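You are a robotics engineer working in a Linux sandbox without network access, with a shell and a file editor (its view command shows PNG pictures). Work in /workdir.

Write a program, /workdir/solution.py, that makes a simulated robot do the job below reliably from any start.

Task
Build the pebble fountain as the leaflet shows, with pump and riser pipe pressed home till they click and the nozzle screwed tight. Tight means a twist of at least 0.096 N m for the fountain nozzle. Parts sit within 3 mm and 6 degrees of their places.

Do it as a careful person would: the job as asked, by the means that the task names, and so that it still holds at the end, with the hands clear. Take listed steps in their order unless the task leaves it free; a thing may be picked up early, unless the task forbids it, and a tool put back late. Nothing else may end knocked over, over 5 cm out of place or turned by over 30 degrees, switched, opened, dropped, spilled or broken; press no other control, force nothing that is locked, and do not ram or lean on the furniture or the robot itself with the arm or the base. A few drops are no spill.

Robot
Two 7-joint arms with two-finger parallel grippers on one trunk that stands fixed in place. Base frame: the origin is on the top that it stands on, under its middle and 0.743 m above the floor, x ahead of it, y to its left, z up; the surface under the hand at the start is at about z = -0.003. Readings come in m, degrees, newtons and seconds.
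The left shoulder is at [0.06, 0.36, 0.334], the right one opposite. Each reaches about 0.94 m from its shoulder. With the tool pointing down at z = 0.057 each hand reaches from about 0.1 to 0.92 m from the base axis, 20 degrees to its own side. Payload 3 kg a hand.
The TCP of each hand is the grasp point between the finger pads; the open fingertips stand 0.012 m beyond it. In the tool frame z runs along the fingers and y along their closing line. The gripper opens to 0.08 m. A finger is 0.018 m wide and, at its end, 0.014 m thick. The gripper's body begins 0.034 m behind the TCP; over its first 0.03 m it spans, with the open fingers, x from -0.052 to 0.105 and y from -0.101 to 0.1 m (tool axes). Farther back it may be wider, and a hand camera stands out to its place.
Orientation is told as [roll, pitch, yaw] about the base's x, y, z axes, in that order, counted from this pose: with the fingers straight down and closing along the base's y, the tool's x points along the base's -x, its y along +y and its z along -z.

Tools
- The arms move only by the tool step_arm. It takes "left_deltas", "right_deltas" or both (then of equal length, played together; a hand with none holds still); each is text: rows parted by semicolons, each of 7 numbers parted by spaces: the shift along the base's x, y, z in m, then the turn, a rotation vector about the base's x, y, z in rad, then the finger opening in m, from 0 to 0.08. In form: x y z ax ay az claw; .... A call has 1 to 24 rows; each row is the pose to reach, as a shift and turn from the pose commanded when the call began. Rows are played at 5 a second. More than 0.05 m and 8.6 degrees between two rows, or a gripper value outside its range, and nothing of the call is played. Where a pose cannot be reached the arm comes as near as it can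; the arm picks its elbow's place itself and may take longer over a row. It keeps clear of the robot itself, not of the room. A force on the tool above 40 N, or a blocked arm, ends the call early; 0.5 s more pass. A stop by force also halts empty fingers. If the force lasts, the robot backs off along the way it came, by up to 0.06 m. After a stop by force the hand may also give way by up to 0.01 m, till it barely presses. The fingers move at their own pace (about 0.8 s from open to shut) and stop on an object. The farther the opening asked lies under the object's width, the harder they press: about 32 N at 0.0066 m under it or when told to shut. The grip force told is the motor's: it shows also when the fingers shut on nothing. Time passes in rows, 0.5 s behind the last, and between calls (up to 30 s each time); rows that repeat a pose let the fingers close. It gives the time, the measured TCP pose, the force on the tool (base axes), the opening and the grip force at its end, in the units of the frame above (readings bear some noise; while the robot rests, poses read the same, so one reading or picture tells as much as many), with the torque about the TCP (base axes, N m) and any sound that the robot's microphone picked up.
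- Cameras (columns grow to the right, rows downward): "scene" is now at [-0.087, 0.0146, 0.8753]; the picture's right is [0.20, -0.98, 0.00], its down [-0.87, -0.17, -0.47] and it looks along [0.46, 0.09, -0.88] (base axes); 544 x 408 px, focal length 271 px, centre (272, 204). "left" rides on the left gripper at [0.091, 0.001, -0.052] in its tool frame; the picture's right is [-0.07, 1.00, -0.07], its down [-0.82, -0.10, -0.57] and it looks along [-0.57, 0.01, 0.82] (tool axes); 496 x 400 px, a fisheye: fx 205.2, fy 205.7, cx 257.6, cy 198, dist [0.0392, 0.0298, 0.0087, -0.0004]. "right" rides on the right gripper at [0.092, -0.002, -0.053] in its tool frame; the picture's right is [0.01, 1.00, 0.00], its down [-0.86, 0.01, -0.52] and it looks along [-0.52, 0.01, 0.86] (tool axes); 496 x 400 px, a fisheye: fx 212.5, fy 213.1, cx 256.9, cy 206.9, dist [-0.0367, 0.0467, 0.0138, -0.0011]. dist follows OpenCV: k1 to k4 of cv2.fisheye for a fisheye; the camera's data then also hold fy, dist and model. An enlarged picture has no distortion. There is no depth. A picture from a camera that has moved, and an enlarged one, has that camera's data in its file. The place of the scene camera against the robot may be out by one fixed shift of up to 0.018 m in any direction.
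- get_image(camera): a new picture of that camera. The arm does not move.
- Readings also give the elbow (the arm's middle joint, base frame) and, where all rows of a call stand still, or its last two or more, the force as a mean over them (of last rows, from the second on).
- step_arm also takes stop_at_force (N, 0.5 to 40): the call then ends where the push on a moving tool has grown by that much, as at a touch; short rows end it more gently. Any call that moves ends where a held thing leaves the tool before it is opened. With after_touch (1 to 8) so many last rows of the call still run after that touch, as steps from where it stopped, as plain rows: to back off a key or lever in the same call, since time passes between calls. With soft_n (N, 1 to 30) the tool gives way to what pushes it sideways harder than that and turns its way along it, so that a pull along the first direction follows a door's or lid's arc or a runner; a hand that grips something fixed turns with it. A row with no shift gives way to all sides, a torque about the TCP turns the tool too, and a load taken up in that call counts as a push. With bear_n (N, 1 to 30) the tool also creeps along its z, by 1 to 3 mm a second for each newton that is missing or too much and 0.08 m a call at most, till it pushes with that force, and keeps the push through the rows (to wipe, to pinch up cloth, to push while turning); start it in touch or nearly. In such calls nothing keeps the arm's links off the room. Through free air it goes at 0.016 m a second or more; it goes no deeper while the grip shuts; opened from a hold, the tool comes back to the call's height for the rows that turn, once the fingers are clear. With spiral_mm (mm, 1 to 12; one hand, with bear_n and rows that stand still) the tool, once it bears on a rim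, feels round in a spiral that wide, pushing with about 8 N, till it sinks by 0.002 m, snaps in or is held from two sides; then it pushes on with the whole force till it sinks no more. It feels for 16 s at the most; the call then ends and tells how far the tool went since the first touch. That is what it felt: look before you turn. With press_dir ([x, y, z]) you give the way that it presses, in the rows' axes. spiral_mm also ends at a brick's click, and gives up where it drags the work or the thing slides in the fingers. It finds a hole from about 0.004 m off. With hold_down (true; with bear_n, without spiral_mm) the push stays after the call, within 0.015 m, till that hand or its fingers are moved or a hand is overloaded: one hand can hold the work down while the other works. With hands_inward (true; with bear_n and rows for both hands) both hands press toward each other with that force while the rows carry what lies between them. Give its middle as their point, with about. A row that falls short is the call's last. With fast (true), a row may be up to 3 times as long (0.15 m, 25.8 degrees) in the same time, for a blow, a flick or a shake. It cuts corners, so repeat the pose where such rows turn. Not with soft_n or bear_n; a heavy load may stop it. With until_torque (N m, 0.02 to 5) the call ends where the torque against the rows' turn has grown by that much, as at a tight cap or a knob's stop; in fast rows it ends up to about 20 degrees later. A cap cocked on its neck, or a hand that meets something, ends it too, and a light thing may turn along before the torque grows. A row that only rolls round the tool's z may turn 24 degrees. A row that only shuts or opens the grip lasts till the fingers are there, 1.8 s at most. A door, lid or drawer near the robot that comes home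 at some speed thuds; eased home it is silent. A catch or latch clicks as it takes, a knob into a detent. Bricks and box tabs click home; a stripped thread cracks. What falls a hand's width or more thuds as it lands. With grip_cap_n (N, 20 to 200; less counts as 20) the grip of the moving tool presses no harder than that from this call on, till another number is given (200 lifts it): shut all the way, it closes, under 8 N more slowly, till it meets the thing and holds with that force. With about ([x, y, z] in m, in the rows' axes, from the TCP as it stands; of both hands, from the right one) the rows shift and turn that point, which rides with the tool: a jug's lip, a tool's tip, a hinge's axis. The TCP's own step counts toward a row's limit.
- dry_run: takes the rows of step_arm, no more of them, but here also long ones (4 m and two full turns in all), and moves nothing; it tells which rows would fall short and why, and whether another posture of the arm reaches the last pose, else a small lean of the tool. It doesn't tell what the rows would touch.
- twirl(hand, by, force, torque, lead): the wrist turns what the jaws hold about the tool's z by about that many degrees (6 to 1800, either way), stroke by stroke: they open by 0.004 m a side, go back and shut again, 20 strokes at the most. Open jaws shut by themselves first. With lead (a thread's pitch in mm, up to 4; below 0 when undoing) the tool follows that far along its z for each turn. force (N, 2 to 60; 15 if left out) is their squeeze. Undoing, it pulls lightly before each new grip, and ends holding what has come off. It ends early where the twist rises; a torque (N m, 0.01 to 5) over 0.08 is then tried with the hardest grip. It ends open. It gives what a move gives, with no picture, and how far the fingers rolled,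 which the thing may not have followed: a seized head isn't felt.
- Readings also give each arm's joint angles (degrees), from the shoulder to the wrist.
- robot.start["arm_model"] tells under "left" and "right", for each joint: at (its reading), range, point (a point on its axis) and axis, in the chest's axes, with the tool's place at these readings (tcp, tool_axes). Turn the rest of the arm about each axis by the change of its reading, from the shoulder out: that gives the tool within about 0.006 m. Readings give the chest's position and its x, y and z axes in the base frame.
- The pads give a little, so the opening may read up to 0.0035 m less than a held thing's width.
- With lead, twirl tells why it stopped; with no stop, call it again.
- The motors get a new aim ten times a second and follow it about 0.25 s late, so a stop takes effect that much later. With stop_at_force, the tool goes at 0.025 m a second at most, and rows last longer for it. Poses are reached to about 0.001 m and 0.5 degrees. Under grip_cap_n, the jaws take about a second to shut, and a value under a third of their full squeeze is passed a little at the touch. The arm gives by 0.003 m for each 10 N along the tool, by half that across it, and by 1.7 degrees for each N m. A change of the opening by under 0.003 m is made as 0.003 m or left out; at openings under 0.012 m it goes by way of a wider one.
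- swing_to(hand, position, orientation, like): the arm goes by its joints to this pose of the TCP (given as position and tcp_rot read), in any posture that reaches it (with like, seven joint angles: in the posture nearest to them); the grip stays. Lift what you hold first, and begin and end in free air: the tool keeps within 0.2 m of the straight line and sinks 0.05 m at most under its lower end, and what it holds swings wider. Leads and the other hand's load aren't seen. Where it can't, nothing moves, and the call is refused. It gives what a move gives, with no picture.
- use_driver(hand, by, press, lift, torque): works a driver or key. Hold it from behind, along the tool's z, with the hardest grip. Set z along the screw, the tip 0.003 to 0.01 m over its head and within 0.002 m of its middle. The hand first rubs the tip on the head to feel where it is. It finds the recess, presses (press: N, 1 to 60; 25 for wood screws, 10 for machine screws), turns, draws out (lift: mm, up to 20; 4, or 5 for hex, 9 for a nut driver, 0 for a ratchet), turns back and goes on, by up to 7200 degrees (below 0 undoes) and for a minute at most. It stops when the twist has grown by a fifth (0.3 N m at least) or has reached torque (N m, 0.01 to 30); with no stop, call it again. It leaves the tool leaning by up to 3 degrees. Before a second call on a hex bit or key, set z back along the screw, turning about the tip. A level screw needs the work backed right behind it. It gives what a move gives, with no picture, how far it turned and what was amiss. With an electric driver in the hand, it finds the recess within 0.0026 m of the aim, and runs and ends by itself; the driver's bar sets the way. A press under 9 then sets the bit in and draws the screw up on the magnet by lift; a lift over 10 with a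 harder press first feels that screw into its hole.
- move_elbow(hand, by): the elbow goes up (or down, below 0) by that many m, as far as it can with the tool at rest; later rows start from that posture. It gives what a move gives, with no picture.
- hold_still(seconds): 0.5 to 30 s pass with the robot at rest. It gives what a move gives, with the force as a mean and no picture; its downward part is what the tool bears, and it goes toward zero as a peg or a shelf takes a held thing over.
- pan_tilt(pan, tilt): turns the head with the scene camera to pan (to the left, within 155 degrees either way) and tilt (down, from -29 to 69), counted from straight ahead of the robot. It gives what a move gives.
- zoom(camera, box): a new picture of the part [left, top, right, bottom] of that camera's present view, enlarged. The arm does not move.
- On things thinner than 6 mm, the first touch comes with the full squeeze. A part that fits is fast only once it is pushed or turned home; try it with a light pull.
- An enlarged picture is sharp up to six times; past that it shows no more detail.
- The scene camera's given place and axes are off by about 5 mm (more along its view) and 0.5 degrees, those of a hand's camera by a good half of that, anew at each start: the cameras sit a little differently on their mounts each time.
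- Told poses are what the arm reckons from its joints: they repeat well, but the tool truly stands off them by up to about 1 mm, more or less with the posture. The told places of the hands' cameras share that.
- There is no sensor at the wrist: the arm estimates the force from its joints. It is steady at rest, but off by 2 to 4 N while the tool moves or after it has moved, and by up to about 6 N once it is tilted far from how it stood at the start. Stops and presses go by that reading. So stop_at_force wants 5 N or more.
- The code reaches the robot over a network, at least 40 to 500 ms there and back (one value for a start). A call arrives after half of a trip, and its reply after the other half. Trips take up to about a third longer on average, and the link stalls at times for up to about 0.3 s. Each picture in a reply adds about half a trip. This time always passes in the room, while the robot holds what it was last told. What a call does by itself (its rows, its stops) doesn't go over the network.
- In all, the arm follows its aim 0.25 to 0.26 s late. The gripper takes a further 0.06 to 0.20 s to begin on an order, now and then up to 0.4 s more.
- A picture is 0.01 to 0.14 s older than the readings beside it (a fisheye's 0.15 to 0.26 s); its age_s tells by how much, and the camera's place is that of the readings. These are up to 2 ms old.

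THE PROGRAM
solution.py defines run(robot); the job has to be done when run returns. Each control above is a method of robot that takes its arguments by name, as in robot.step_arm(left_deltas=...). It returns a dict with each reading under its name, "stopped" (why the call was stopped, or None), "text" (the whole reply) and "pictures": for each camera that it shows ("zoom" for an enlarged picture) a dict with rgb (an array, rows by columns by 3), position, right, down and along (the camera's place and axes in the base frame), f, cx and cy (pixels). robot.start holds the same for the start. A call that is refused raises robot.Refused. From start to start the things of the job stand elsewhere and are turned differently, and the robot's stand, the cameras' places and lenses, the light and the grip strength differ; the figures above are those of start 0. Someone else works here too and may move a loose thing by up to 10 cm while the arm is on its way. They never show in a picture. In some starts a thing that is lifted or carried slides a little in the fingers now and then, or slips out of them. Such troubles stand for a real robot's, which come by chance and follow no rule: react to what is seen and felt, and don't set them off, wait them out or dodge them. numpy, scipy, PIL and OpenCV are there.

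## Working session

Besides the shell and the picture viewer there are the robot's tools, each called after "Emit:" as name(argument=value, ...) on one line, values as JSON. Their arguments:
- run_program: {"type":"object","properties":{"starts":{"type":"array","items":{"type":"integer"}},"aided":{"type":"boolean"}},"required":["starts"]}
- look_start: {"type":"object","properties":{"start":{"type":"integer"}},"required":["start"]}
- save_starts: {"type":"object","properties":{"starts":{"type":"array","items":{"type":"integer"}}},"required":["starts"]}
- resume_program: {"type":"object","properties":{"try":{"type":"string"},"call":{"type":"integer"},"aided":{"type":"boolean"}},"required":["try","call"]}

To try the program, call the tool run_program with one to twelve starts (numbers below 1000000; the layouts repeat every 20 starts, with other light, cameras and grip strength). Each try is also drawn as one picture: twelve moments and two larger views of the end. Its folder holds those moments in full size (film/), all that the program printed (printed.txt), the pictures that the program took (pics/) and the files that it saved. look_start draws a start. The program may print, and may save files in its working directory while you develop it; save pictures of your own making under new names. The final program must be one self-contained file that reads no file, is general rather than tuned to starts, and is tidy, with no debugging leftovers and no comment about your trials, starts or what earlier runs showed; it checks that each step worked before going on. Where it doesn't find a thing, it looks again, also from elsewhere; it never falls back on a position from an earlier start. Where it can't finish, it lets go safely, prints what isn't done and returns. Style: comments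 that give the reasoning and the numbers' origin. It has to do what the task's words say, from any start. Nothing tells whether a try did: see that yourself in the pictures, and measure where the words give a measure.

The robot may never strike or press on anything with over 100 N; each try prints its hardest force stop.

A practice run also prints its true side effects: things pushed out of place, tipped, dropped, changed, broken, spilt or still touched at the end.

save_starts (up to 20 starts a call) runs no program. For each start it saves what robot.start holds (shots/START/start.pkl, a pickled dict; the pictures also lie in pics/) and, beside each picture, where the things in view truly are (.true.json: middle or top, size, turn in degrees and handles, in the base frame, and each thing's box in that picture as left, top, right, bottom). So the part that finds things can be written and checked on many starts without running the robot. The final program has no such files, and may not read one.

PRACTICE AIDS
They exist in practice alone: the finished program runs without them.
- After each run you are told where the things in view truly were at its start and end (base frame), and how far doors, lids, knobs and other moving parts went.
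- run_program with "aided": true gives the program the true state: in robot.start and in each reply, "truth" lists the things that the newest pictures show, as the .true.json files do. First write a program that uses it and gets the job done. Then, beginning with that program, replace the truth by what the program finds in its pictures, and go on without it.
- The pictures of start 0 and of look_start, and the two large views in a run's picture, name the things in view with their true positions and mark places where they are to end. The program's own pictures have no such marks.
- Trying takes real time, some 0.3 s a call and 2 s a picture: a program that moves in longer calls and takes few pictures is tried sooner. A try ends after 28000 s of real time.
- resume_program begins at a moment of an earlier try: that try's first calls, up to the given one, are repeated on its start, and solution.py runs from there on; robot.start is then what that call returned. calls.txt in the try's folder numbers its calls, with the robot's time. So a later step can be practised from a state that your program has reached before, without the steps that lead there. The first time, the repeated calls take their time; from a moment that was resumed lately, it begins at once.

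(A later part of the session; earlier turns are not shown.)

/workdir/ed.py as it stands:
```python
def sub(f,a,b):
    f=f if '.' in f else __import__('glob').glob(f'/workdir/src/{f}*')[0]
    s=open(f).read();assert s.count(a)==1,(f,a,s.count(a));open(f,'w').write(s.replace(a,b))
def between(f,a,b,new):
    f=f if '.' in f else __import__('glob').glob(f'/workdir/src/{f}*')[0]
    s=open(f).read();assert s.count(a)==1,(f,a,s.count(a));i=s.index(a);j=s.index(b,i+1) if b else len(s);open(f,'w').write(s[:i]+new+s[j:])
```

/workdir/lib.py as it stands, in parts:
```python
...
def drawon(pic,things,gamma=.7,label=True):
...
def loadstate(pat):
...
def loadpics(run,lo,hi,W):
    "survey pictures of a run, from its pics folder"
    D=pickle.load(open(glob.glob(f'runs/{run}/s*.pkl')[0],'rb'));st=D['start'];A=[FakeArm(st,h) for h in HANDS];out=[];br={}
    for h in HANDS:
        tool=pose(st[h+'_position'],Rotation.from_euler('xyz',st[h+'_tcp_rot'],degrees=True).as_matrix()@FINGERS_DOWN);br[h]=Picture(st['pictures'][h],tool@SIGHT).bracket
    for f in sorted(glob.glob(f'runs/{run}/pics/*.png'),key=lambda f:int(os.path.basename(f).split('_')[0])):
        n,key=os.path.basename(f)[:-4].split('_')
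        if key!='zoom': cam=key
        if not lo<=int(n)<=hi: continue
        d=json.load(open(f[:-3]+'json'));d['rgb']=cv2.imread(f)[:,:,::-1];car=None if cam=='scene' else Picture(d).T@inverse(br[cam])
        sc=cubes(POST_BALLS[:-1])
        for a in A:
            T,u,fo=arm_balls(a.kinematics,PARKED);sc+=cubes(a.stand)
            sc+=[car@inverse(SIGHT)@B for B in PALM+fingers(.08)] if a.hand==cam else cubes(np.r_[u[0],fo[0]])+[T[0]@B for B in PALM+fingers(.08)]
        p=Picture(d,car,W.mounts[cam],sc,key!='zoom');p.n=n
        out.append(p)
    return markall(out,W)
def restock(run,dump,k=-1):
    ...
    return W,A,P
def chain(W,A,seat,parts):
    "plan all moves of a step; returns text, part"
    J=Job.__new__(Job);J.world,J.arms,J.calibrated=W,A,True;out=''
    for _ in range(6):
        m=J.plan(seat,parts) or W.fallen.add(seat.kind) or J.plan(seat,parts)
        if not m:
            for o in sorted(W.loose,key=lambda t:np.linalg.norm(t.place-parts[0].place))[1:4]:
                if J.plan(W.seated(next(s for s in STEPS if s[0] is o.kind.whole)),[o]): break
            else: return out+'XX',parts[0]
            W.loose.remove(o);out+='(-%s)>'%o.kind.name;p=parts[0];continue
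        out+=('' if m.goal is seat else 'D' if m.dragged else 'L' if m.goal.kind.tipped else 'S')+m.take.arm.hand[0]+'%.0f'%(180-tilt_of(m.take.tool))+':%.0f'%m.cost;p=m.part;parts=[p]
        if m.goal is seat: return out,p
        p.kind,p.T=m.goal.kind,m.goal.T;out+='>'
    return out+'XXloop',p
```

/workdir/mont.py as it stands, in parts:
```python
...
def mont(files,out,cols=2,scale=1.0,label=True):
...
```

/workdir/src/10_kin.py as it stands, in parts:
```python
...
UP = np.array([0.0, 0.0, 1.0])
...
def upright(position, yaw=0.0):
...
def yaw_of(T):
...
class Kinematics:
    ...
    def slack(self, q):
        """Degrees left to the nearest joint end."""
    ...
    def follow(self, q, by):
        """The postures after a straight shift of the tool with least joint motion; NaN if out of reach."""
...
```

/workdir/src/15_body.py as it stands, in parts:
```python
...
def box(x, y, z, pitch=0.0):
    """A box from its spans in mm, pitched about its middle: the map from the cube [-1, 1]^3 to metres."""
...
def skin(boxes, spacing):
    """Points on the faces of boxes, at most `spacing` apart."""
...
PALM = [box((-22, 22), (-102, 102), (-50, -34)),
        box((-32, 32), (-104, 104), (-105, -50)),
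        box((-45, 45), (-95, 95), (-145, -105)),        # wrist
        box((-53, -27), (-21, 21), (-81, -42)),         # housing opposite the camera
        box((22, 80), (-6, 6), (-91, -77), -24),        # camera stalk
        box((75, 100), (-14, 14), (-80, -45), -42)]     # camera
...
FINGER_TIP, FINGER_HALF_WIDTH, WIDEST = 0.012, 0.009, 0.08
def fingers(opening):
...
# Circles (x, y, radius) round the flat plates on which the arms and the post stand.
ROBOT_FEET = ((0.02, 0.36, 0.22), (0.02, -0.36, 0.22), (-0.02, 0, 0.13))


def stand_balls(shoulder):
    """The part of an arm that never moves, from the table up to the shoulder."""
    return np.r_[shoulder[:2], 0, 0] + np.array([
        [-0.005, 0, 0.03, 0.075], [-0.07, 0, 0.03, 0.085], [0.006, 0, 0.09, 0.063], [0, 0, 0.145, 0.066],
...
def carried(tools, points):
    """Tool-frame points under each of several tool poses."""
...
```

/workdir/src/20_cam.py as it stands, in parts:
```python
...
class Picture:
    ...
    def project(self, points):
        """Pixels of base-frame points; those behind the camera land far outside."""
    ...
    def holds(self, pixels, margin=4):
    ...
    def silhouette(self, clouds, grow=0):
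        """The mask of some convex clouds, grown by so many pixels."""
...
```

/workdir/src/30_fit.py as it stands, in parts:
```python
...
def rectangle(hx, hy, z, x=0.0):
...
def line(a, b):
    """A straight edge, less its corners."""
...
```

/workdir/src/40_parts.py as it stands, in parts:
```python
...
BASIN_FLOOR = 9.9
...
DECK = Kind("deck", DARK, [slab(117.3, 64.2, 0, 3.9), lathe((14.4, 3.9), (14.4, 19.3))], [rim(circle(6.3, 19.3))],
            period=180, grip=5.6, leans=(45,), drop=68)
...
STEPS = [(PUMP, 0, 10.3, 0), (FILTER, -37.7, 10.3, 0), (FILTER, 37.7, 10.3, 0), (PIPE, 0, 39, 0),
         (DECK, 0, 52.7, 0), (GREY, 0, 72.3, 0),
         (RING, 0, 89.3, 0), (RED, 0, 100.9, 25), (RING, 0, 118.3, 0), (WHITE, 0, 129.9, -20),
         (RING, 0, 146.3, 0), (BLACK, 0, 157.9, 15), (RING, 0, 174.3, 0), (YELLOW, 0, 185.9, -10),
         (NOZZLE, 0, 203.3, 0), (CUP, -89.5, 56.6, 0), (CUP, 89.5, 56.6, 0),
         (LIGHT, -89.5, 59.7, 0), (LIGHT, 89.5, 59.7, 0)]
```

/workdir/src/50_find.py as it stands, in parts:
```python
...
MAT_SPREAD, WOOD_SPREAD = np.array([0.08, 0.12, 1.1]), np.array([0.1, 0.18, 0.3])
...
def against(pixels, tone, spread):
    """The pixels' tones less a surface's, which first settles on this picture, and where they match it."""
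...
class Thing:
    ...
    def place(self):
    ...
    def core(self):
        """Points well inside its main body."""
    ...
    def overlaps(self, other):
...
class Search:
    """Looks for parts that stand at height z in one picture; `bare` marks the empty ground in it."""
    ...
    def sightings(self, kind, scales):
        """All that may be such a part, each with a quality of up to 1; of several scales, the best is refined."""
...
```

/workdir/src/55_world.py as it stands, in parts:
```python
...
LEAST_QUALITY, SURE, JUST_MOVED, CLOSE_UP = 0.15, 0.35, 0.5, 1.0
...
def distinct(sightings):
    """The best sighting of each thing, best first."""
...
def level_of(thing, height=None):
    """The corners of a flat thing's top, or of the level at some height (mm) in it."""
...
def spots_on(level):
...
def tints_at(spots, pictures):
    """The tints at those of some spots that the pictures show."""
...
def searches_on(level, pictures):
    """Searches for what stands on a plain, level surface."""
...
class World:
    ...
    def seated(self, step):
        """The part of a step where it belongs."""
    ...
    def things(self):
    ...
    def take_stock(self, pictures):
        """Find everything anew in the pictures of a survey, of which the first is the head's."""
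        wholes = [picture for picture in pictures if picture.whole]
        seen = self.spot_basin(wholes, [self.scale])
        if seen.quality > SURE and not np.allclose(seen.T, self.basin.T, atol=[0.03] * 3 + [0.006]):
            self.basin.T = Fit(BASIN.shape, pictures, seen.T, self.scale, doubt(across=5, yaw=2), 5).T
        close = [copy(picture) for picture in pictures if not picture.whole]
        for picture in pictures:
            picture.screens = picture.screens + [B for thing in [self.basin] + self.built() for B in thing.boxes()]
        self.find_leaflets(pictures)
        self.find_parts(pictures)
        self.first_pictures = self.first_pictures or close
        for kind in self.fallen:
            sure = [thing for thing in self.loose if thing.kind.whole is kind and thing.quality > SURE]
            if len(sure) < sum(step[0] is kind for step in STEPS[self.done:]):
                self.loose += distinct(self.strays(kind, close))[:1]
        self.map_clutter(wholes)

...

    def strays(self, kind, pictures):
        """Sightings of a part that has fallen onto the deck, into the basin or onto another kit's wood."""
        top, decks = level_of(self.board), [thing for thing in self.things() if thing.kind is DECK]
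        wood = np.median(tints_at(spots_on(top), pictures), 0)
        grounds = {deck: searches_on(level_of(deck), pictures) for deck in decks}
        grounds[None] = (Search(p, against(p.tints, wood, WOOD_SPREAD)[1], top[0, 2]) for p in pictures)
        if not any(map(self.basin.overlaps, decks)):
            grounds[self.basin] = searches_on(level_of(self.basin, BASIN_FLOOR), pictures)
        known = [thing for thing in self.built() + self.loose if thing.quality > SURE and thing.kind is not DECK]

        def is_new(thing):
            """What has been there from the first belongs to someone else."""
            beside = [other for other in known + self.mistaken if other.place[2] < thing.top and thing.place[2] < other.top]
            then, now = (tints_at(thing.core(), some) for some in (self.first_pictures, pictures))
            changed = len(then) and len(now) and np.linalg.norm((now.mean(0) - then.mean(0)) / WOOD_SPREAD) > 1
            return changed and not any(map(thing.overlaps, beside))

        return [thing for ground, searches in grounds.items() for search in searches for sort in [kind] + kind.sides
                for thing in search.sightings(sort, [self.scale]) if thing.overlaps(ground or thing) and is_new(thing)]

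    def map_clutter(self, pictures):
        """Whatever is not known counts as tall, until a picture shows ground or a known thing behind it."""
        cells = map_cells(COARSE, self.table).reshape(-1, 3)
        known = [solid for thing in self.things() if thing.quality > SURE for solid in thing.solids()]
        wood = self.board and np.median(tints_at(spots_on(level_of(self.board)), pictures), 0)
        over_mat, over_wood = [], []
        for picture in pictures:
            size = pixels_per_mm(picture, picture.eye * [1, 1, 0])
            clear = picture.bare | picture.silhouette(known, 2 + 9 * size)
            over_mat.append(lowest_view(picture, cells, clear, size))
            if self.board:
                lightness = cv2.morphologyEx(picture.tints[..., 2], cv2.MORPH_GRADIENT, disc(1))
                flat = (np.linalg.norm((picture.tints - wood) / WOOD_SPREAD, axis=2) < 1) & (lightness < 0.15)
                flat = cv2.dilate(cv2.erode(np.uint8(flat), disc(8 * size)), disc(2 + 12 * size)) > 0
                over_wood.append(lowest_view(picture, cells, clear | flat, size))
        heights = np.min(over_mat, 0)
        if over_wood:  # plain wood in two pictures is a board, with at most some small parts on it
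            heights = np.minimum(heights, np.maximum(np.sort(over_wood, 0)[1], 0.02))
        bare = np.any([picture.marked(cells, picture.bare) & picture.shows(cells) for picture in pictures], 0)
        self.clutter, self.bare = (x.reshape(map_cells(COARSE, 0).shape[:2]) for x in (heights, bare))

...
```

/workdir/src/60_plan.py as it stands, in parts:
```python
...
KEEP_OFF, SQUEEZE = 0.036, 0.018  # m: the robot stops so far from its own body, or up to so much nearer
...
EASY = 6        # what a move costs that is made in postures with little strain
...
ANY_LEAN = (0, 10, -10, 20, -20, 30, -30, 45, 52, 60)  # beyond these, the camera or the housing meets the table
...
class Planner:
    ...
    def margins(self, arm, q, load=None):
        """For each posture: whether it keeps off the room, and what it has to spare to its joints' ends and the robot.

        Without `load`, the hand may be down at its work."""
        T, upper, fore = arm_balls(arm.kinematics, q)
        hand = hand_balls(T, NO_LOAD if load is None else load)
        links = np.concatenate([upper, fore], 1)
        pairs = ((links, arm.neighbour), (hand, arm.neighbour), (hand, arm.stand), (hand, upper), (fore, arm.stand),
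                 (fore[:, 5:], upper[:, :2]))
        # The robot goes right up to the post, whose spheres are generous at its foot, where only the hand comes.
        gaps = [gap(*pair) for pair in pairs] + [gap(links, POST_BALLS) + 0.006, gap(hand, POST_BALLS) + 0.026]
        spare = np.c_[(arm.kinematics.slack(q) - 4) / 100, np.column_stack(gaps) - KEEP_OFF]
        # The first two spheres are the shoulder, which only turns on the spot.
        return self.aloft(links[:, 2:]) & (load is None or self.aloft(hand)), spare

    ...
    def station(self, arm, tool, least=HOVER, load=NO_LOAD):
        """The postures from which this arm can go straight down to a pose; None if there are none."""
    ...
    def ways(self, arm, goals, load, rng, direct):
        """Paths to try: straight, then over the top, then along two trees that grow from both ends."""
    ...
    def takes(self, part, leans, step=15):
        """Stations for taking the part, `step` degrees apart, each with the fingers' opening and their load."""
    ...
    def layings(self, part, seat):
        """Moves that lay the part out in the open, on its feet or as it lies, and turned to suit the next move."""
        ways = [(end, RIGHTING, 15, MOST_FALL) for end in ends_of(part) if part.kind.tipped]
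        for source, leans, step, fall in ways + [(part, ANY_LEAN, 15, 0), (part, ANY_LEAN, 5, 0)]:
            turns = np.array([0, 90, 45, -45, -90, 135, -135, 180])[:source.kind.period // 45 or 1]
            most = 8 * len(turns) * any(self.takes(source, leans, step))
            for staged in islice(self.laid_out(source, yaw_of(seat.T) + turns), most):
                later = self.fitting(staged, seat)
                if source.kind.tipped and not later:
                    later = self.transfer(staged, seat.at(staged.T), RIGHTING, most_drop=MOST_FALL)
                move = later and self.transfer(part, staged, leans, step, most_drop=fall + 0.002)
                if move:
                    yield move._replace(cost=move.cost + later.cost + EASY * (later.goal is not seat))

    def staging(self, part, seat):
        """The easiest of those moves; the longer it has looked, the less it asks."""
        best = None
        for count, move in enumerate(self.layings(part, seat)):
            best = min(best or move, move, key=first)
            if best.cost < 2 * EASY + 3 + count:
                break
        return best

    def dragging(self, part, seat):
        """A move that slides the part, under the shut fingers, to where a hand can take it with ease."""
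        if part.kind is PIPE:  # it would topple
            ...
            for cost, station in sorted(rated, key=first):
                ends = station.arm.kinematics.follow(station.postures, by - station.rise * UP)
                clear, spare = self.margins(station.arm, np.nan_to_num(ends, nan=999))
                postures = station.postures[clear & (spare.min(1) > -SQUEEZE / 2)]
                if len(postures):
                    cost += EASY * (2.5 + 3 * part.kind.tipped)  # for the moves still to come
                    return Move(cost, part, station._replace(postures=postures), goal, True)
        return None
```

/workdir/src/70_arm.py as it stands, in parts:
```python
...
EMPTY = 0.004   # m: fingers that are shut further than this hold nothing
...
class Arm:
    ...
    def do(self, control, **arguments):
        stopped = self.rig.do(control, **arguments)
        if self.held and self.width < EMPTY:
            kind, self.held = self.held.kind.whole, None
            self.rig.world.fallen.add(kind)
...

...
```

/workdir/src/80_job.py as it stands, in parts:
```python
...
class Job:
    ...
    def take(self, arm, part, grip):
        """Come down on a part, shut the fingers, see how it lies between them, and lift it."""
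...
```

```bash
cd /workdir && cat > tmp/a.py <<'E'
from lib import *
W,A,P=restock('046*104','t663',-1)
for t in W.loose: print(t.kind.name,t.place,'%.2f'%t.quality)
print([(t.place,round(t.quality,2)) for t in W.all if t.kind is DECK])
d=Thing(DECK,upright([.221,.306,W.table],-82),W.scale,.9)
ims=[cv2.resize(drawon(p,[d,W.basin]),(480,370)) for p in P if p.whole]
mont(ims,3,'tmp/a.png') if False else cv2.imwrite('tmp/a.png',np.vstack([np.hstack((ims+[0*ims[0]]*6)[i:i+3]) for i in (0,3)]))
print(W.basin.place,yaw_of(W.basin.T),d.overlaps(W.basin),d.overlaps(W.board))
E
./py tmp/a.py; cat src/50_find.py
```

```text
stock 26s 17 pics
tea light [ 0.43  0.03 -0.01] 0.70
red pebble [ 0.45 -0.11 -0.01] 0.65
tea light [ 0.25 -0.04 -0.01] 0.60
cup [ 0.41 -0.28 -0.01] 0.57
white pebble [ 0.31 -0.27 -0.01] 0.57
black pebble [ 0.12 -0.24 -0.01] 0.57
grey pebble [ 0.3  -0.15 -0.01] 0.56
nozzle [ 0.4  -0.02 -0.01] 0.46
cup [ 0.46 -0.2  -0.01] 0.55
ring [ 0.43  0.13 -0.01] 0.53
ring [ 0.51  0.43 -0.01] 0.49
ring [ 0.32  0.51 -0.01] 0.48
yellow pebble [ 0.01 -0.16 -0.01] 0.47
ring [ 0.52  0.14 -0.01] 0.44
[(array([ 0.59, -0.34, -0.01]), np.float64(0.11)), (array([-0.01,  0.01, -0.01]), np.float64(0.06)), (array([ 0.53, -0.39, -0.01]), np.float64(0.1)), (array([ 0.6 , -0.05, -0.01]), np.float64(0.09)), (array([ 0.35, -0.05, -0.01]), np.float64(0.09)), (array([ 0.58, -0.05, -0.01]), np.float64(0.12))]
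[ 0.23  0.11 -0.01] -175.09536595534348 False False


# ---------------------------------------------------------------- finding things

# The stretch of table that is mapped (m): all that the hands can reach.
MAP_FROM, MAP_TO = np.array([-0.3, -1.1]), np.array([1.1, 1.1])
FINE, COARSE = 0.002, 0.01


def map_cells(step, z):
    x, y = (low + step * np.arange(round((high - low) / step)) for low, high in zip(MAP_FROM, MAP_TO))
    return np.stack(np.meshgrid(x, y, [z], indexing="ij"), -1)[:, :, 0]


def tones(picture):
    """For each pixel, in logarithms: green over red, green over blue, and lightness."""
    log = np.log(picture.smooth() + DARK_LEVEL)
    return np.dstack([log[..., 1] - log[..., 0], log[..., 1] - log[..., 2], log.mean(2)])


# How far the tones of a bare surface stray: shade changes its lightness far more than its hue.
MAT_SPREAD, WOOD_SPREAD = np.array([0.08, 0.12, 1.1]), np.array([0.1, 0.18, 0.3])


def mat_tone(picture, table):
    """The mat is the greenest of the common tones on the table ahead."""
    points = map_cells(0.02, table)[20:48, 30:80].reshape(-1, 3)
    found = picture.sample(picture.project(points[picture.shows(points)])[None], tones(picture))[0]
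    scaled = found / MAT_SPREAD
    common = cKDTree(scaled).query_ball_point(scaled, 0.5, return_length=True)
    return found[np.argmax(common * (common > common.max() / 4) * np.exp(10 * found[:, 0]))]


def against(pixels, tone, spread):
    """The pixels' tones less a surface's, which first settles on this picture, and where they match it."""
    off = pixels - tone
    for _ in range(2):
        near = off[::4, ::4][np.linalg.norm(off[::4, ::4] / spread, axis=2) < 1]
        if len(near) > 300:
            off -= np.median(near, 0)
    # Shade goes deeper than sheen goes bright.
    return off, np.linalg.norm(np.maximum(off * [1, 1, 1.5], -off) / spread, axis=2) < 1


class Thing:
    def __init__(self, kind, T, scale, quality=1.0):
        self.kind, self.T, self.scale, self.quality = kind, T, scale, quality

    @property
    def place(self):
        return self.T[:3, 3]

    @property
    def top(self):
        return max(solid[:, 2].max() for solid in self.solids())

    @property
    def summit(self):
        return np.r_[self.place[:2], self.top]

    @property
    def whole(self):
        """The same thing as the upright sort, whichever side it lies on."""
        lie = pose(self.kind.lie[:3, 3] * self.scale / 1000, self.kind.lie[:3, :3])
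        return Thing(self.kind.whole, self.T @ lie, self.scale, self.quality)

    def at(self, T):
        return Thing(self.kind, T, self.scale, self.quality)

    def solids(self):
        return [apply(self.T, solid * self.scale / 1000) for solid in self.kind.solids]

    def boxes(self):
        return [self.T @ box(*(self.scale * np.array([s.min(0), s.max(0)]).T)) for s in self.kind.solids]

    def core(self):
        """Points well inside its main body."""
        body = self.solids()[0]
        return 0.7 * body + 0.3 * body.mean(0)

    def footprint(self):
        return cv2.convexHull(np.float32(1000 * self.solids()[0][:, :2]))

    def overlaps(self, other):
        a, b = self.footprint(), other.footprint()
        return cv2.intersectConvexConvex(a, b)[0] > 0.2 * min(cv2.contourArea(a), cv2.contourArea(b))


def edge_image(picture, bare, blur):
    return np.dstack([np.log(picture.smooth(blur) + DARK_LEVEL) @ OPPONENT.T,
                      cv2.GaussianBlur(np.float32(bare), (0, 0), blur)])


def best_match(shape, scale, places, yaws, step, picture, image):
    """The place and turn at which a shape's edges meet the most contrast; places are `step` mm apart."""
    middle = places.mean(0)
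    best = -1, None, scale
    for yaw in yaws:
        points, directions = (x[::3] for x in model_edges(shape, upright(middle, yaw), scale, picture))
        apart = max(1.0, 0.8 * step * pixels_per_mm(picture, points.mean(0)))
        across = apart * edge_pixels(picture, points, directions)[1]
        pixels = picture.project(points + (places - middle)[:, None])
        change = picture.sample(pixels + across, image) - picture.sample(pixels - across, image)
        contrast = np.linalg.norm(change[..., :3], axis=2)
        score = np.mean((contrast / (contrast + 0.15) + abs(change[..., 3])) * picture.holds(pixels), 1)
        if score.max() > best[0]:
            best = score.max(), upright(places[score.argmax()], yaw), scale
    return best


def match_near(shape, thing, picture, far, turned=0):
    """The best pose for a shape within `far` mm and `turned` degrees of where a thing is thought to be."""
    steps = np.linspace(-far, far, 21) / 1000
    places = thing.place + np.stack(np.meshgrid(steps, steps, [0]), -1).reshape(-1, 3)
    step, yaws = far / 10, yaw_of(thing.T) + np.arange(-turned, turned + 1, 2)
    size = pixels_per_mm(picture, model_edges(shape, thing.T, thing.scale, picture)[0].mean(0))
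    image = edge_image(picture, np.zeros(picture.rgb.shape[:2]), 0.4 * step * size)
    return best_match(shape, thing.scale, places, yaws, step, picture, image)[1]


class Search:
    """Looks for parts that stand at height z in one picture; `bare` marks the empty ground in it."""

    def __init__(self, picture, bare, z, within=None):
        self.picture, self.bare, self.z = picture, bare, z
        coarse = map_cells(5 * COARSE, z)
        if within is None:
            within = coarse[picture.holds(picture.project(coarse), 0)]
        low, high = within.min(0) - 0.05, within.max(0) + 0.05
        self.cells = np.stack(np.meshgrid(*(np.arange(low[k], high[k], FINE) for k in (0, 1)), [z],
                                          indexing="ij"), -1)[:, :, 0]
        # Ground that shows through a part's hole (13 mm) does not count as ground.
        ground = cv2.medianBlur(np.uint8(picture.marked(self.cells, bare)), 3)
        self.ground = cv2.morphologyEx(ground, cv2.MORPH_OPEN, disc(0.007 / FINE))
        self.tints = picture.sample(picture.project(self.cells), picture.tints)
        self.inland = 1000 * FINE * cv2.distanceTransform(1 - self.ground, cv2.DIST_L2, 5).clip(0, 999)

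    def patches(self, kind, step):
        """Groups of places where an island in the ground is about as wide as the part."""
        body = kind.solids[0]
        half_width, height = np.ptp(body[:, :2], axis=0).min() / 2, body[:, 2].max()
        around = 2 * int((min(kind.radius, 3 * half_width) + 0.3 * height + 15) / 1000 / FINE) + 1
        # A straight shore leaves this share of ground in the window; an island leaves more.
        shore = 0.5 - self.inland / (1000 * FINE * around)
        fits = cv2.blur(np.float32(self.ground), (around, around)) > shore + 0.05
        fits &= (self.inland > 0.75 * half_width) & (self.inland < 1.15 * half_width + 0.5 * height + 3)
        fits &= cv2.blur(np.float32(kind.coloured(self.tints)), (int(half_width / 500 / FINE),) * 2) > 0.3
        every = max(1, round(step / 1000 / FINE))
        labels, count = ndimage.label(fits[::every, ::every], np.ones((3, 3)))
        eye = self.picture.eye
        for label, window in enumerate(ndimage.find_objects(labels), 1):
            places = self.cells[::every, ::every][window][labels[window] == label]
            yield places + (eye - places) * [1, 1, 0] * height / 2000 / (eye[2] - self.z)

    def standing_free(self, thing):
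        """The share of a thing's silhouette that is not ground and has ground just outside it."""
        picture = self.picture
        inside = picture.silhouette(thing.solids())
        if not inside.any():
            return 0.0
        out = (cv2.distanceTransform(np.uint8(~inside), cv2.DIST_L2, 3) - 1.5) / pixels_per_mm(picture, thing.place)
        # A shiny part tints the ground for some 5 mm around it.
        return self.bare[(out > 3) & (out < 9)].mean() * (1 - self.bare[inside].mean())

    def sightings(self, kind, scales):
        """All that may be such a part, each with a quality of up to 1; of several scales, the best is refined."""
        step = max(2.0, kind.radius / 25)
        yaws = np.linspace(0, 180, int(kind.radius / step) + 4 if kind.period else 1, endpoint=False)
        image = edge_image(self.picture, self.bare, 0.7 + 0.15 * step)
        matches = [(*max((best_match(kind.rough, scale, places, yaws, step, self.picture, image)
                          for scale in scales), key=first), places) for places in self.patches(kind, step)]
        sigma = doubt(across=2 * step, yaw=10 * bool(kind.period), size=len(scales) - 1)
        found = []
        for score, T, scale, places in sorted(matches, key=first)[-5:]:
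            if score > 0.55:
                # The circles of a round part also match each other, so its island's middle is tried too.
                guesses = [T] if kind.period else [T, upright(places.mean(0))]
                fit = best_fit(kind, [self.picture], guesses, scale, sigma, step, rough=True)
                thing = Thing(kind, fit.T, fit.scale)
                thing.quality = fit.closeness * fit.seen ** 0.5 * (0.2 + 0.8 * self.standing_free(thing))
                thing.pic = self.picture  #DEV
                found.append(thing)
        return found

    def leaflets(self):
        """Poses and scales for the leaflets: pale cards that face the robot, with ground at their lower edge."""
        shore = self.cells[::2, ::2][abs(self.inland[::2, ::2] - 4) < 3]
        middle = shore + LEAFLET_FACE.mean(0) / 1000
        pale = LEAFLET.coloured(self.picture.tints) & ~self.bare
        pale = cv2.blur(np.float32(pale), (int(250 * pixels_per_mm(self.picture, middle.mean(0))),) * 2)
        shore = shore[self.picture.marked(middle, pale > 0.5) & self.picture.shows(middle)]
        image, yaws = edge_image(self.picture, self.bare, 1.2), np.arange(-30, 31, 2)
        while len(shore):
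            _, T, scale = max((best_match(LEAFLET.shape, scale, shore, yaws, 6, self.picture, image)
                               for scale in np.arange(0.85, 1.2, 0.03)), key=first)
            shore = shore[np.linalg.norm(shore - T[:3, 3], axis=1) > 0.4]
            yield T, scale


def closest(fits):
    return max(fits, key=lambda fit: fit.closeness)


def best_fit(kind, pictures, guesses, *more, rough=False):
    """The two ends of a pebble, or of the board, differ only a little, so both are tried."""
    shape, ways = kind.rough if rough else kind.shape, (0, 180) if kind.period == 360 else (0,)
    return closest(Fit(shape, pictures, T @ upright([0, 0, 0], way), *more) for T in guesses for way in ways)
```

View /workdir/tmp/a.png

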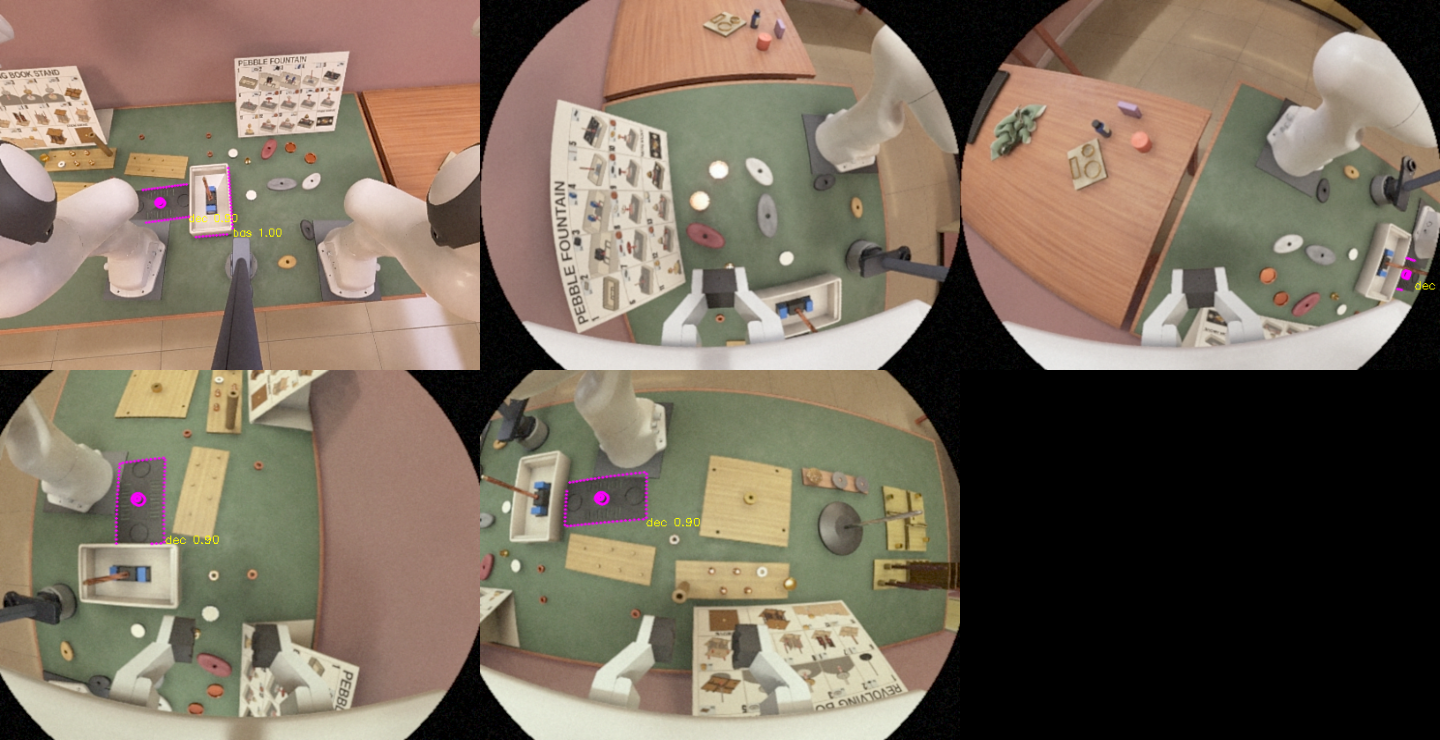

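```bash
cd /workdir && f=$(ls -d runs/046*111); grep -E "^==|^!!|in plan" $f/log.txt | cut -c1-150 | tail -42; tail -3 $f/log.txt | cut -c1-200; cat $f/printed.txt | tail -3; cat t8.py
```

```text
  in plan 11.9 stand left lean 0 [ 0.33 -0.26 -0.01] [ 0.61  0.27 -0.01] 0s
  in plan 10.6 stand left lean 0 [ 0.33 -0.26 -0.01] [ 0.61  0.27 -0.01] 0s
== step 6 ring call 412 cpu 63 loose 13
== step 7 red pebble call 442 cpu 69 loose 12
  in plan 13.0 stand left lean 0 [ 0.2  -0.14 -0.01] [ 0.61  0.27 -0.01] 2s
  in plan 11.8 stand left lean 0 [ 0.2  -0.14 -0.01] [ 0.61  0.27 -0.01] 0s
== step 8 ring call 502 cpu 73 loose 11
== step 9 white pebble call 532 cpu 79 loose 10
== step 10 ring call 568 cpu 81 loose 9
== step 11 black pebble call 599 cpu 86 loose 8
== step 12 ring call 638 cpu 88 loose 7
  in plan 24.7 stand right lean 30 [ 0.08  0.24 -0.01] [ 0.34 -0.41 -0.01] 193s
  in plan 24.6 stand right lean 30 [ 0.08  0.24 -0.01] [ 0.61  0.27 -0.01] 192s
!! the right hand fell short: out of reach
== step 12 ring call 683 cpu 491 loose 7
  in plan 25.8 stand left lean 52 [ 0.08  0.24 -0.01] [ 0.62  0.28 -0.01] 197s
  in plan 25.6 stand left lean 52 [ 0.08  0.24 -0.01] [ 0.62  0.28 -0.01] 194s
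!! the left hand fell short: out of reach
== step 12 ring call 722 cpu 898 loose 7
  in plan 26.0 stand right lean 52 [ 0.08  0.24 -0.01] [ 0.34 -0.21 -0.01] 220s
  in plan 25.0 stand right lean 52 [ 0.08  0.24 -0.01] [ 0.34 -0.21 -0.01] 220s
!! the right hand fell short: out of reach
== step 12 ring call 767 cpu 1357 loose 7
  in plan 26.5 stand right lean 30 [ 0.08  0.24 -0.01] [ 0.59  0.18 -0.01] 219s
  in plan 25.7 stand right lean 30 [ 0.08  0.24 -0.01] [ 0.59  0.18 -0.01] 216s
!! the right hand fell short: out of reach
== step 12 ring call 810 cpu 1809 loose 7
  in plan 29.8 stand right lean 30 [ 0.08  0.24 -0.01] [ 0.59  0.19 -0.01] 226s
  in plan 28.6 stand right lean 30 [ 0.08  0.24 -0.01] [ 0.59  0.19 -0.01] 227s
!! the right hand fell short: out of reach
== step 12 ring call 851 cpu 2281 loose 7
  in plan 33.6 stand left lean 52 [ 0.08  0.24 -0.01] [ 0.63  0.39 -0.01] 240s
  in plan 28.4 stand left lean 52 [ 0.08  0.24 -0.01] [ 0.62  0.29 -0.01] 232s
!! the left hand fell short: out of reach
== step 12 ring call 895 cpu 2774 loose 7
  in plan 33.8 stand left lean 52 [ 0.08  0.24 -0.01] [ 0.63  0.38 -0.01] 206s
  in plan 33.8 stand left lean 52 [ 0.08  0.24 -0.01] [ 0.63  0.38 -0.01] 205s
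!! the left hand fell short: out of reach
== step 12 ring call 933 cpu 3203 loose 7
  in plan 33.7 stand right lean 52 [ 0.08  0.24 -0.01] [ 0.34 -0.42 -0.01] 234s
  in plan 33.0 stand right lean 52 [ 0.08  0.24 -0.01] [ 0.34 -0.42 -0.01] 233s
!! the right hand fell short: out of reach
!! the right hand fell short: out of reach
950 1952 swing_to<travel<park<stand_clear r [537.3 -19.5 359.1] F [-1.0, -0.1, 3.0] w 0.03  
951 1954 swing_to<travel<park<stand_clear r [ 358.2 -568.6  481.9] F [0.9, 0.2, 1.4] w 0.03  
the right hand fell short: out of reach
Not done: ring, yellow pebble, nozzle, cup, cup, tea light, tea light
steps 12 calls 951 real 4898 cpu 3670 MB 531
exec(open('lib.py').read())
from multiprocessing import Pool
cv2.setNumThreads(1)
def one(s):
    W,A=loadworld(s);t=time.time();out=[]
    for i,st in enumerate(STEPS):
        W.done=i;c=[p for p in W.loose if p.kind is st[0]]
        if not c: out.append('NO'+st[0].name);continue
        txt,p=chain(W,A,W.seated(st),c);W.loose.remove(p)
        if '>' in txt or 'X' in txt or int(txt.split(':')[-1])>11: out.append(st[0].name[:4]+'='+txt)
    print(s,'%.0fs'%(time.time()-t),' '.join(out),flush=True)
with Pool(2) as p: p.map(one,[int(a) for a in sys.argv[1:]] or STARTS,1)
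```

```bash
cd /workdir && cp -r src src.bak4 && cat > tmp/a.py <<'E'
from lib import *
out=[]
for run,d in (('046*104','t663'),('046*111','s412')):
    W,A=loadstate(run+'/'+d)
    fs=sorted((int(os.path.basename(f).split('_')[0]),f) for f in glob.glob(f'runs/{run}/pics/*.png'))
    n=[n for n,f in fs if 'scene' in f][2]
    P=loadpics(run,n,n+8,W)
    x,y=np.meshgrid(np.arange(.3,-.2,-.001),np.arange(.6,-.6,-.001),indexing='ij');C=np.stack([x,y,0*x+W.table],-1)
    im=np.zeros(x.shape+(3,),np.uint8)
    for p in P[:5]:
        u=p.project(C);m=p.holds(u);im[m]=cv2.remap(p.rgb[:,:,::-1],np.float32(u[...,0]),np.float32(u[...,1]),1)[m]
    for v in np.arange(-.15,.3,.05): cv2.line(im,(0,int(300-1000*v)),(30,int(300-1000*v)),(0,255,255));cv2.putText(im,'%.2f'%v,(32,int(304-1000*v)),0,.4,(0,255,255))
    for s in(1,-1): cv2.rectangle(im,(600-s*360-120,300-160),(600-s*360+120,300+120),(255,0,255))
    out.append(im)
cv2.imwrite('tmp/a.png',np.vstack(out))
E
./py tmp/a.py; sed -n 1,101p src/20_cam.py | grep -n "def " 
```

```text
17:    def __init__(self, data, carrier=None, mount=np.eye(4), robot=(), whole=True):
30:    def remount(self, mount):
34:    def eye(self):
37:    def project(self, points):
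47:    def holds(self, pixels, margin=4):
53:    def shows(self, points, screens=None):
68:    def frame(self, points):
74:    def sample(self, pixels, image):
78:    def marked(self, points, mask):
84:    def silhouette(self, clouds, grow=0):
95:    def smooth(self, blur=1.0):
99:def disc(radius):
```

View /workdir/tmp/a.png

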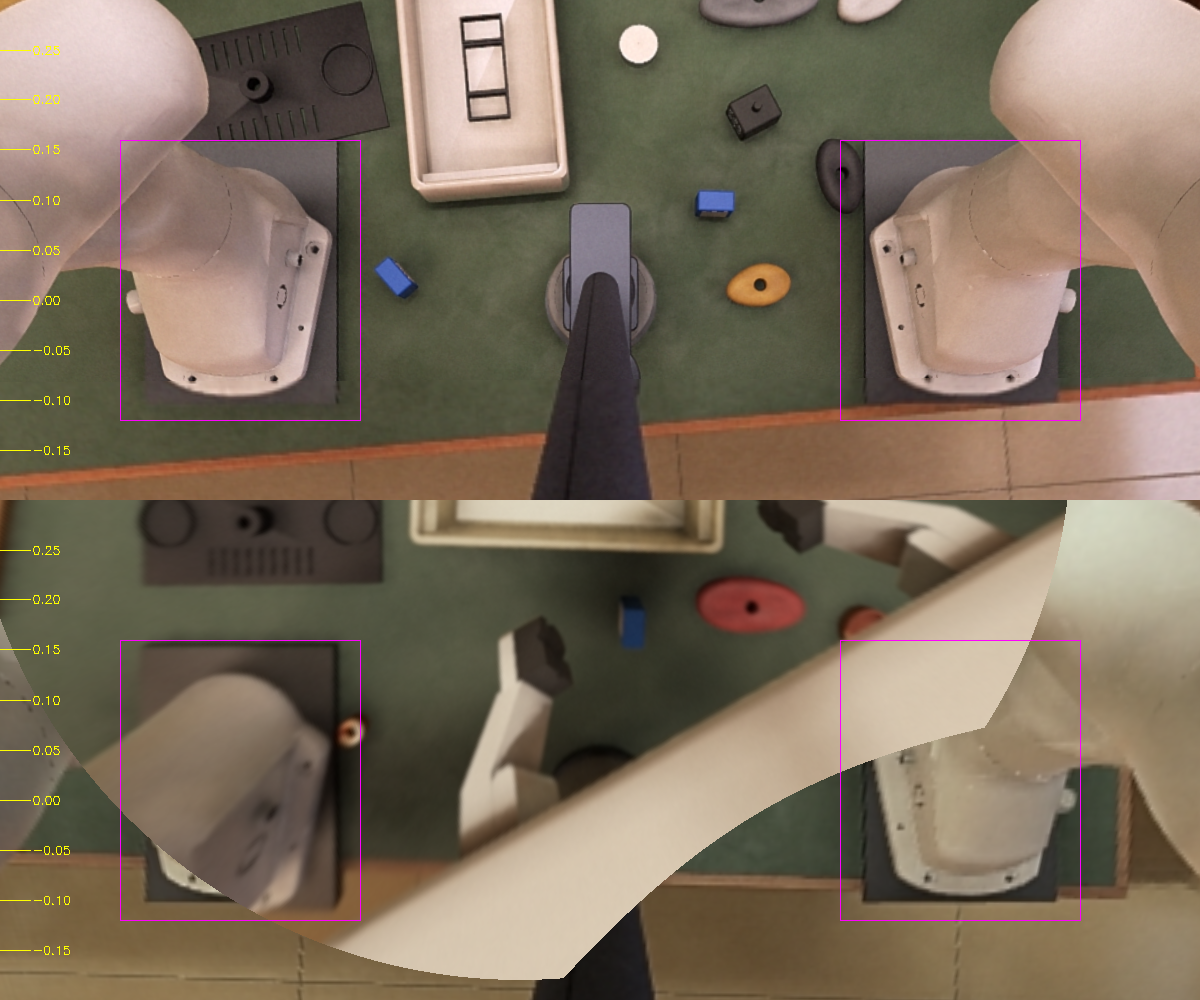

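```bash
cd /workdir && grep -n "def rectangle" -A4 src/*.py; sed -n 1,30p src/10_kin.py; cat > tmp/e.py <<'E'
from ed import *
sub('15','''ROBOT_FEET = ((0.02, 0.36, 0.22), (0.02, -0.36, 0.22), (-0.02, 0, 0.13))
''','''ROBOT_FEET = ((0.02, 0.36, 0.22), (0.02, -0.36, 0.22), (-0.02, 0, 0.13))
FOOT_PLATES = [skin([box((-102, 160), (y - 99, y + 99), (-8, 0))], 1) for y in (360, -360)]
# The robot halts its hands on a circle (x, distance from the middle, radius) round each arm's stand.
STAND_BERTH = np.array([0.06, 0.36, 0.106])
HAND_OUTLINE = skin(PALM + fingers(0) + fingers(WIDEST), 0.03)
''')
sub('60','''        spare = np.c_[(arm.kinematics.slack(q) - 4) / 100, np.column_stack(gaps) - KEEP_OFF]
''','''        x, y, _ = np.moveaxis(carried(T, HAND_OUTLINE), 2, 0)
        berth = np.hypot(x - STAND_BERTH[0], abs(y) - STAND_BERTH[1]).min(1) - STAND_BERTH[2]
        spare = np.c_[(arm.kinematics.slack(q) - 4) / 100, np.column_stack(gaps) - KEEP_OFF, 3 * berth - SQUEEZE]
''')
sub('60','''        for source, leans, step, fall in ways + [(part, ANY_LEAN, 15, 0), (part, ANY_LEAN, 5, 0)]:
''','''        ways.append((part, ANY_LEAN, 15 if any(self.takes(part, ANY_LEAN)) else 5, 0))
        for source, leans, step, fall in ways:
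''')
sub('60','''            if best.cost < 2 * EASY + 3 + count:
''','''            if best.cost < 2 * EASY + 3 + count + max(0, best.take.strain - EASY):  # no place mends a hard take
''')
sub('60','''                ends = station.arm.kinematics.follow(station.postures, by - station.rise * UP)
                clear, spare = self.margins(station.arm, np.nan_to_num(ends, nan=999))
                postures = station.postures[clear & (spare.min(1) > -SQUEEZE / 2)]
''','''                postures = station.postures
                for share in (0.25, 0.5, 1):
                    there = station.arm.kinematics.follow(postures, share * by - station.rise * UP)
                    clear, spare = self.margins(station.arm, np.nan_to_num(there, nan=999))
                    postures = postures[clear & np.all(spare > (share / 2 - 1) * SQUEEZE, 1)]
''')
sub('70','''        if self.held and self.width < EMPTY:
''','''        if self.held and (self.width < EMPTY or "left the tool" in str(stopped)):
''')
sub('55','''            sure = [thing for thing in self.loose if thing.kind.whole is kind and thing.quality > SURE]
            if len(sure) < sum(step[0] is kind for step in STEPS[self.done:]):
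                self.loose += distinct(self.strays(kind, close))[:1]
''','''            found = [thing for thing in self.loose if thing.kind.whole is kind]
            if sum(thing.quality > SURE for thing in found) < sum(step[0] is kind for step in STEPS[self.done:]):
                others = [thing for thing in self.loose if thing not in found]
                self.loose = others + distinct(found + distinct(self.strays(kind, close))[:1])
''')
between('55','    def strays(','    def map_clutter','''    def strays(self, kind, pictures):
        """Sightings of a part that has fallen between known things, onto the deck, into the basin or onto wood."""
        top, decks = level_of(self.board), [thing for thing in self.things() if thing.kind is DECK]
        wood = np.median(tints_at(spots_on(top), pictures), 0)
        sure = [thing for thing in self.things() if thing.quality > SURE]
        solids = FOOT_PLATES + [solid for thing in sure for solid in thing.solids()]
        grounds = {deck: searches_on(level_of(deck), pictures) for deck in decks if kind is not DECK}
        grounds[None] = chain((Search(p, p.bare | p.silhouette(solids), self.table) for p in pictures),
                              (Search(p, against(p.tints, wood, WOOD_SPREAD)[1], top[0, 2]) for p in pictures))
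        if not any(map(self.basin.overlaps, decks)):
            grounds[self.basin] = searches_on(level_of(self.basin, BASIN_FLOOR), pictures)

        def is_new(thing, ground):
            """Off the mat, what has been there from the first belongs to someone else."""
            then, now = (tints_at(thing.core(), some) for some in (self.first_pictures, pictures))
            changed = len(then) and len(now) and np.linalg.norm((now.mean(0) - then.mean(0)) / WOOD_SPREAD) > 1
            on_mat = thing.place[2] < self.table + 0.001
            beside = [other for other in sure + self.mistaken if on_mat or other not in (ground, self.basin)
                      if other.place[2] < thing.top and thing.place[2] < other.top]
            return (on_mat or changed) and thing.overlaps(ground or thing) and not any(map(thing.overlaps, beside))

        return [thing for ground, searches in grounds.items() for search in searches for sort in [kind] + kind.sides
                for thing in search.sightings(sort, [self.scale]) if is_new(thing, ground)]

''')
E
./py tmp/e.py; grep -n "^from itertools" src/*.py
```

```text
src/30_fit.py:10:def rectangle(hx, hy, z, x=0.0):
src/30_fit.py-11-    return np.array([[x + hx, hy, z], [x - hx, hy, z], [x - hx, -hy, z], [x + hx, -hy, z]], float)
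src/30_fit.py-12-
src/30_fit.py-13-
src/30_fit.py-14-def lathe(*profile):
from collections import namedtuple
from copy import copy
from functools import lru_cache
from itertools import combinations, islice, product

import cv2
import numpy as np
from scipy import ndimage, optimize
from scipy.spatial import cKDTree
from scipy.spatial.transform import Rotation

UP = np.array([0.0, 0.0, 1.0])
FINGERS_DOWN = np.diag([-1.0, 1.0, -1.0])
HANDS = ("left", "right")


class Trouble(Exception):
    """A step did not work out; the caller may try it again."""


class Refusal(Trouble):
    """The robot would not do a call."""


# ---------------------------------------------------------------- geometry

def unit(v):
    v = np.asarray(v, float)
    return v / np.maximum(np.linalg.norm(v, axis=-1, keepdims=True), 1e-12)

src/10_kin.py:4:from itertools import combinations, islice, product
```

```bash
cd /workdir && cat > tmp/e.py <<'E'
from ed import *
sub('10','import combinations,','import chain, combinations,')
sub('55','''        top, decks = level_of(self.board), [thing for thing in self.things() if thing.kind is DECK]
        wood = np.median(tints_at(spots_on(top), pictures), 0)
        sure = [thing for thing in self.things() if thing.quality > SURE]
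''','''        sure = [thing for thing in self.things() if thing.quality > SURE]
        top, decks = level_of(self.board), [thing for thing in sure if thing.kind is DECK]
        wood = np.median(tints_at(spots_on(top), pictures), 0)
''')
sub('55',' for deck in decks if kind is not DECK}',' for deck in decks}')
E
./py tmp/e.py; sed -i 's/^def chain(/def moves(/' lib.py; sed -i 's/=chain(/=moves(/' t8.py t11.py; grep -n "chain(" t*.py; cat > tmp/a.py <<'E'
from lib import *
for d,k in(('t409',2),('t607',-3),('t635',-2),('t663',-1)):
    W,A,P=restock('046*104',d,k)
    D=[t for t in W.loose if t.kind is DECK];print([(t.place,round(t.quality,2)) for t in D],D and moves(W,A,W.seated(STEPS[4]),D)[0])
for pat,i in(('046*111/s638',12),):
    W,A=loadstate(pat);t=time.time();print(moves(W,A,W.seated(STEPS[i]),[p for p in W.loose if p.kind is STEPS[i][0]])[0],time.time()-t)
E
./py tmp/a.py
```

```text
Still running in the background as job /tmp/bash_jobs.1000/4ab12cf1c2db (pid 11363).
```

```bash
cd /workdir && timeout 570 ./py t8.py
```

```text
40 25s 
41 38s red =Sl0:12>l45:7 blac=Sl30:21>l45:5 yell=Dr0:17>l45:6
43 27s grey=Sr0:13>r45:7
42 81s filt=Sr10:13>l0:4 filt=Sr52:19>l0:4 cup=Sl52:19>l45:4
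45 54s filt=Sr0:11>r0:5 filt=Sl20:17>r0:5 blac=l20:14
44 115s filt=Sl0:11>r0:5 filt=Dr25:20>Sl45:20>r0:5 blac=Dr60:23>l45:9 ring=Dl45:25>Sl30:18>l45:4 yell=Dl25:20>l20:8 cup=r30:15
46 27s 
48 36s filt=Sr20:14>r0:4 red =(-nozzle)>Dr0:18>l45:5 NOnozzle
47 56s pump=Sr10:11>r0:4 grey=Sl20:15>l45:6 red =Sl0:14>l45:10 blac=Dl0:19>l45:7
49 30s filt=Sl0:10>l0:5 red =Sl0:11>r45:5 whit=Dr0:17>l45:6 blac=l45:12
52 40s filt=Sr10:11>r0:5 filt=Sr30:19>r0:6 grey=Sr10:16>r45:7 whit=Dr0:17>r20:7
54 60s pump=Dr25:18>Sr20:16>l0:5 grey=Sl30:19>l45:6 ring=Sr20:14>l45:4 nozz=Sl20:14>l45:4
55 32s pump=Sr10:17>l0:4 filt=l0:12
56 59s grey=Sl10:14>l45:7 red =Dr45:21>r45:13
57 23s 
```

```bash
cd /workdir; cat /tmp/bash_jobs.1000/4ab12cf1c2db/stdout /tmp/bash_jobs.1000/4ab12cf1c2db/stderr | tail; ps aux | grep python | head; free -m
```

```text
agent    11414  0.0  0.0   4320  2556 ?        S    11:59   0:00 grep python
               total        used        free      shared  buff/cache   available
Mem:            3984         757        3166          13         315        3227
Swap:              0           0           0
```

```bash
cd /workdir; kill -INT 11371; sleep 2; cat /tmp/bash_jobs.1000/4ab12cf1c2db/stdout; grep -A1 "File" /tmp/bash_jobs.1000/4ab12cf1c2db/stderr | cut -c1-160 | tail -30; kill -- -$(cat /tmp/bash_jobs.1000/4ab12cf1c2db/pid) 2>/dev/null
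```

```text
stock 26s 17 pics
[(array([ 0.22,  0.32, -0.01]), np.float64(0.53))] r45:9
stock 27s 17 pics
[(array([ 0.22,  0.31, -0.01]), np.float64(0.56))] l45:9
stock 25s 17 pics
[(array([ 0.22,  0.31, -0.01]), np.float64(0.49))] l45:9
stock 27s 17 pics
[(array([ 0.22,  0.31, -0.01]), np.float64(0.54))] l45:9
  File "src/80_job.py", line 148, in <genexpr>
    moves += filter(None, (way(planner, part, seat) for planner, part in zip(planners, parts)))
--
  File "src/60_plan.py", line 349, in dragging
    if uneven.max() > uneven[0] or not any(take.strain < EASY for take, *_ in self.takes(goal, ANY_LEAN)):
--
  File "src/60_plan.py", line 349, in <genexpr>
    if uneven.max() > uneven[0] or not any(take.strain < EASY for take, *_ in self.takes(goal, ANY_LEAN)):
--
  File "src/60_plan.py", line 259, in takes
    station = self.station(arm, grip, self.rise_needed(grip, HOVER, load))
  File "src/60_plan.py", line 173, in station
    q = kinematics.postures(tool)
  File "src/10_kin.py", line 160, in postures
    t5, t6 = two_angles(a[4], a[5], rotate(transposed(R), -reach),
--
  File "src/10_kin.py", line 100, in two_angles
    return angle_about(a, between, v), angle_about(b, u, between)
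--
  File "src/10_kin.py", line 89, in angle_about
    return np.degrees(np.arctan2(np.cross(u, v) @ axis, cos))
--
    a = moveaxis(a, axisa, -1)
    destination = normalize_axis_tuple(destination, a.ndim, 'destination')
    axis = tuple(normalize_axis_index(ax, ndim, argname) for ax in axis)
    axis = tuple(normalize_axis_index(ax, ndim, argname) for ax in axis)
```

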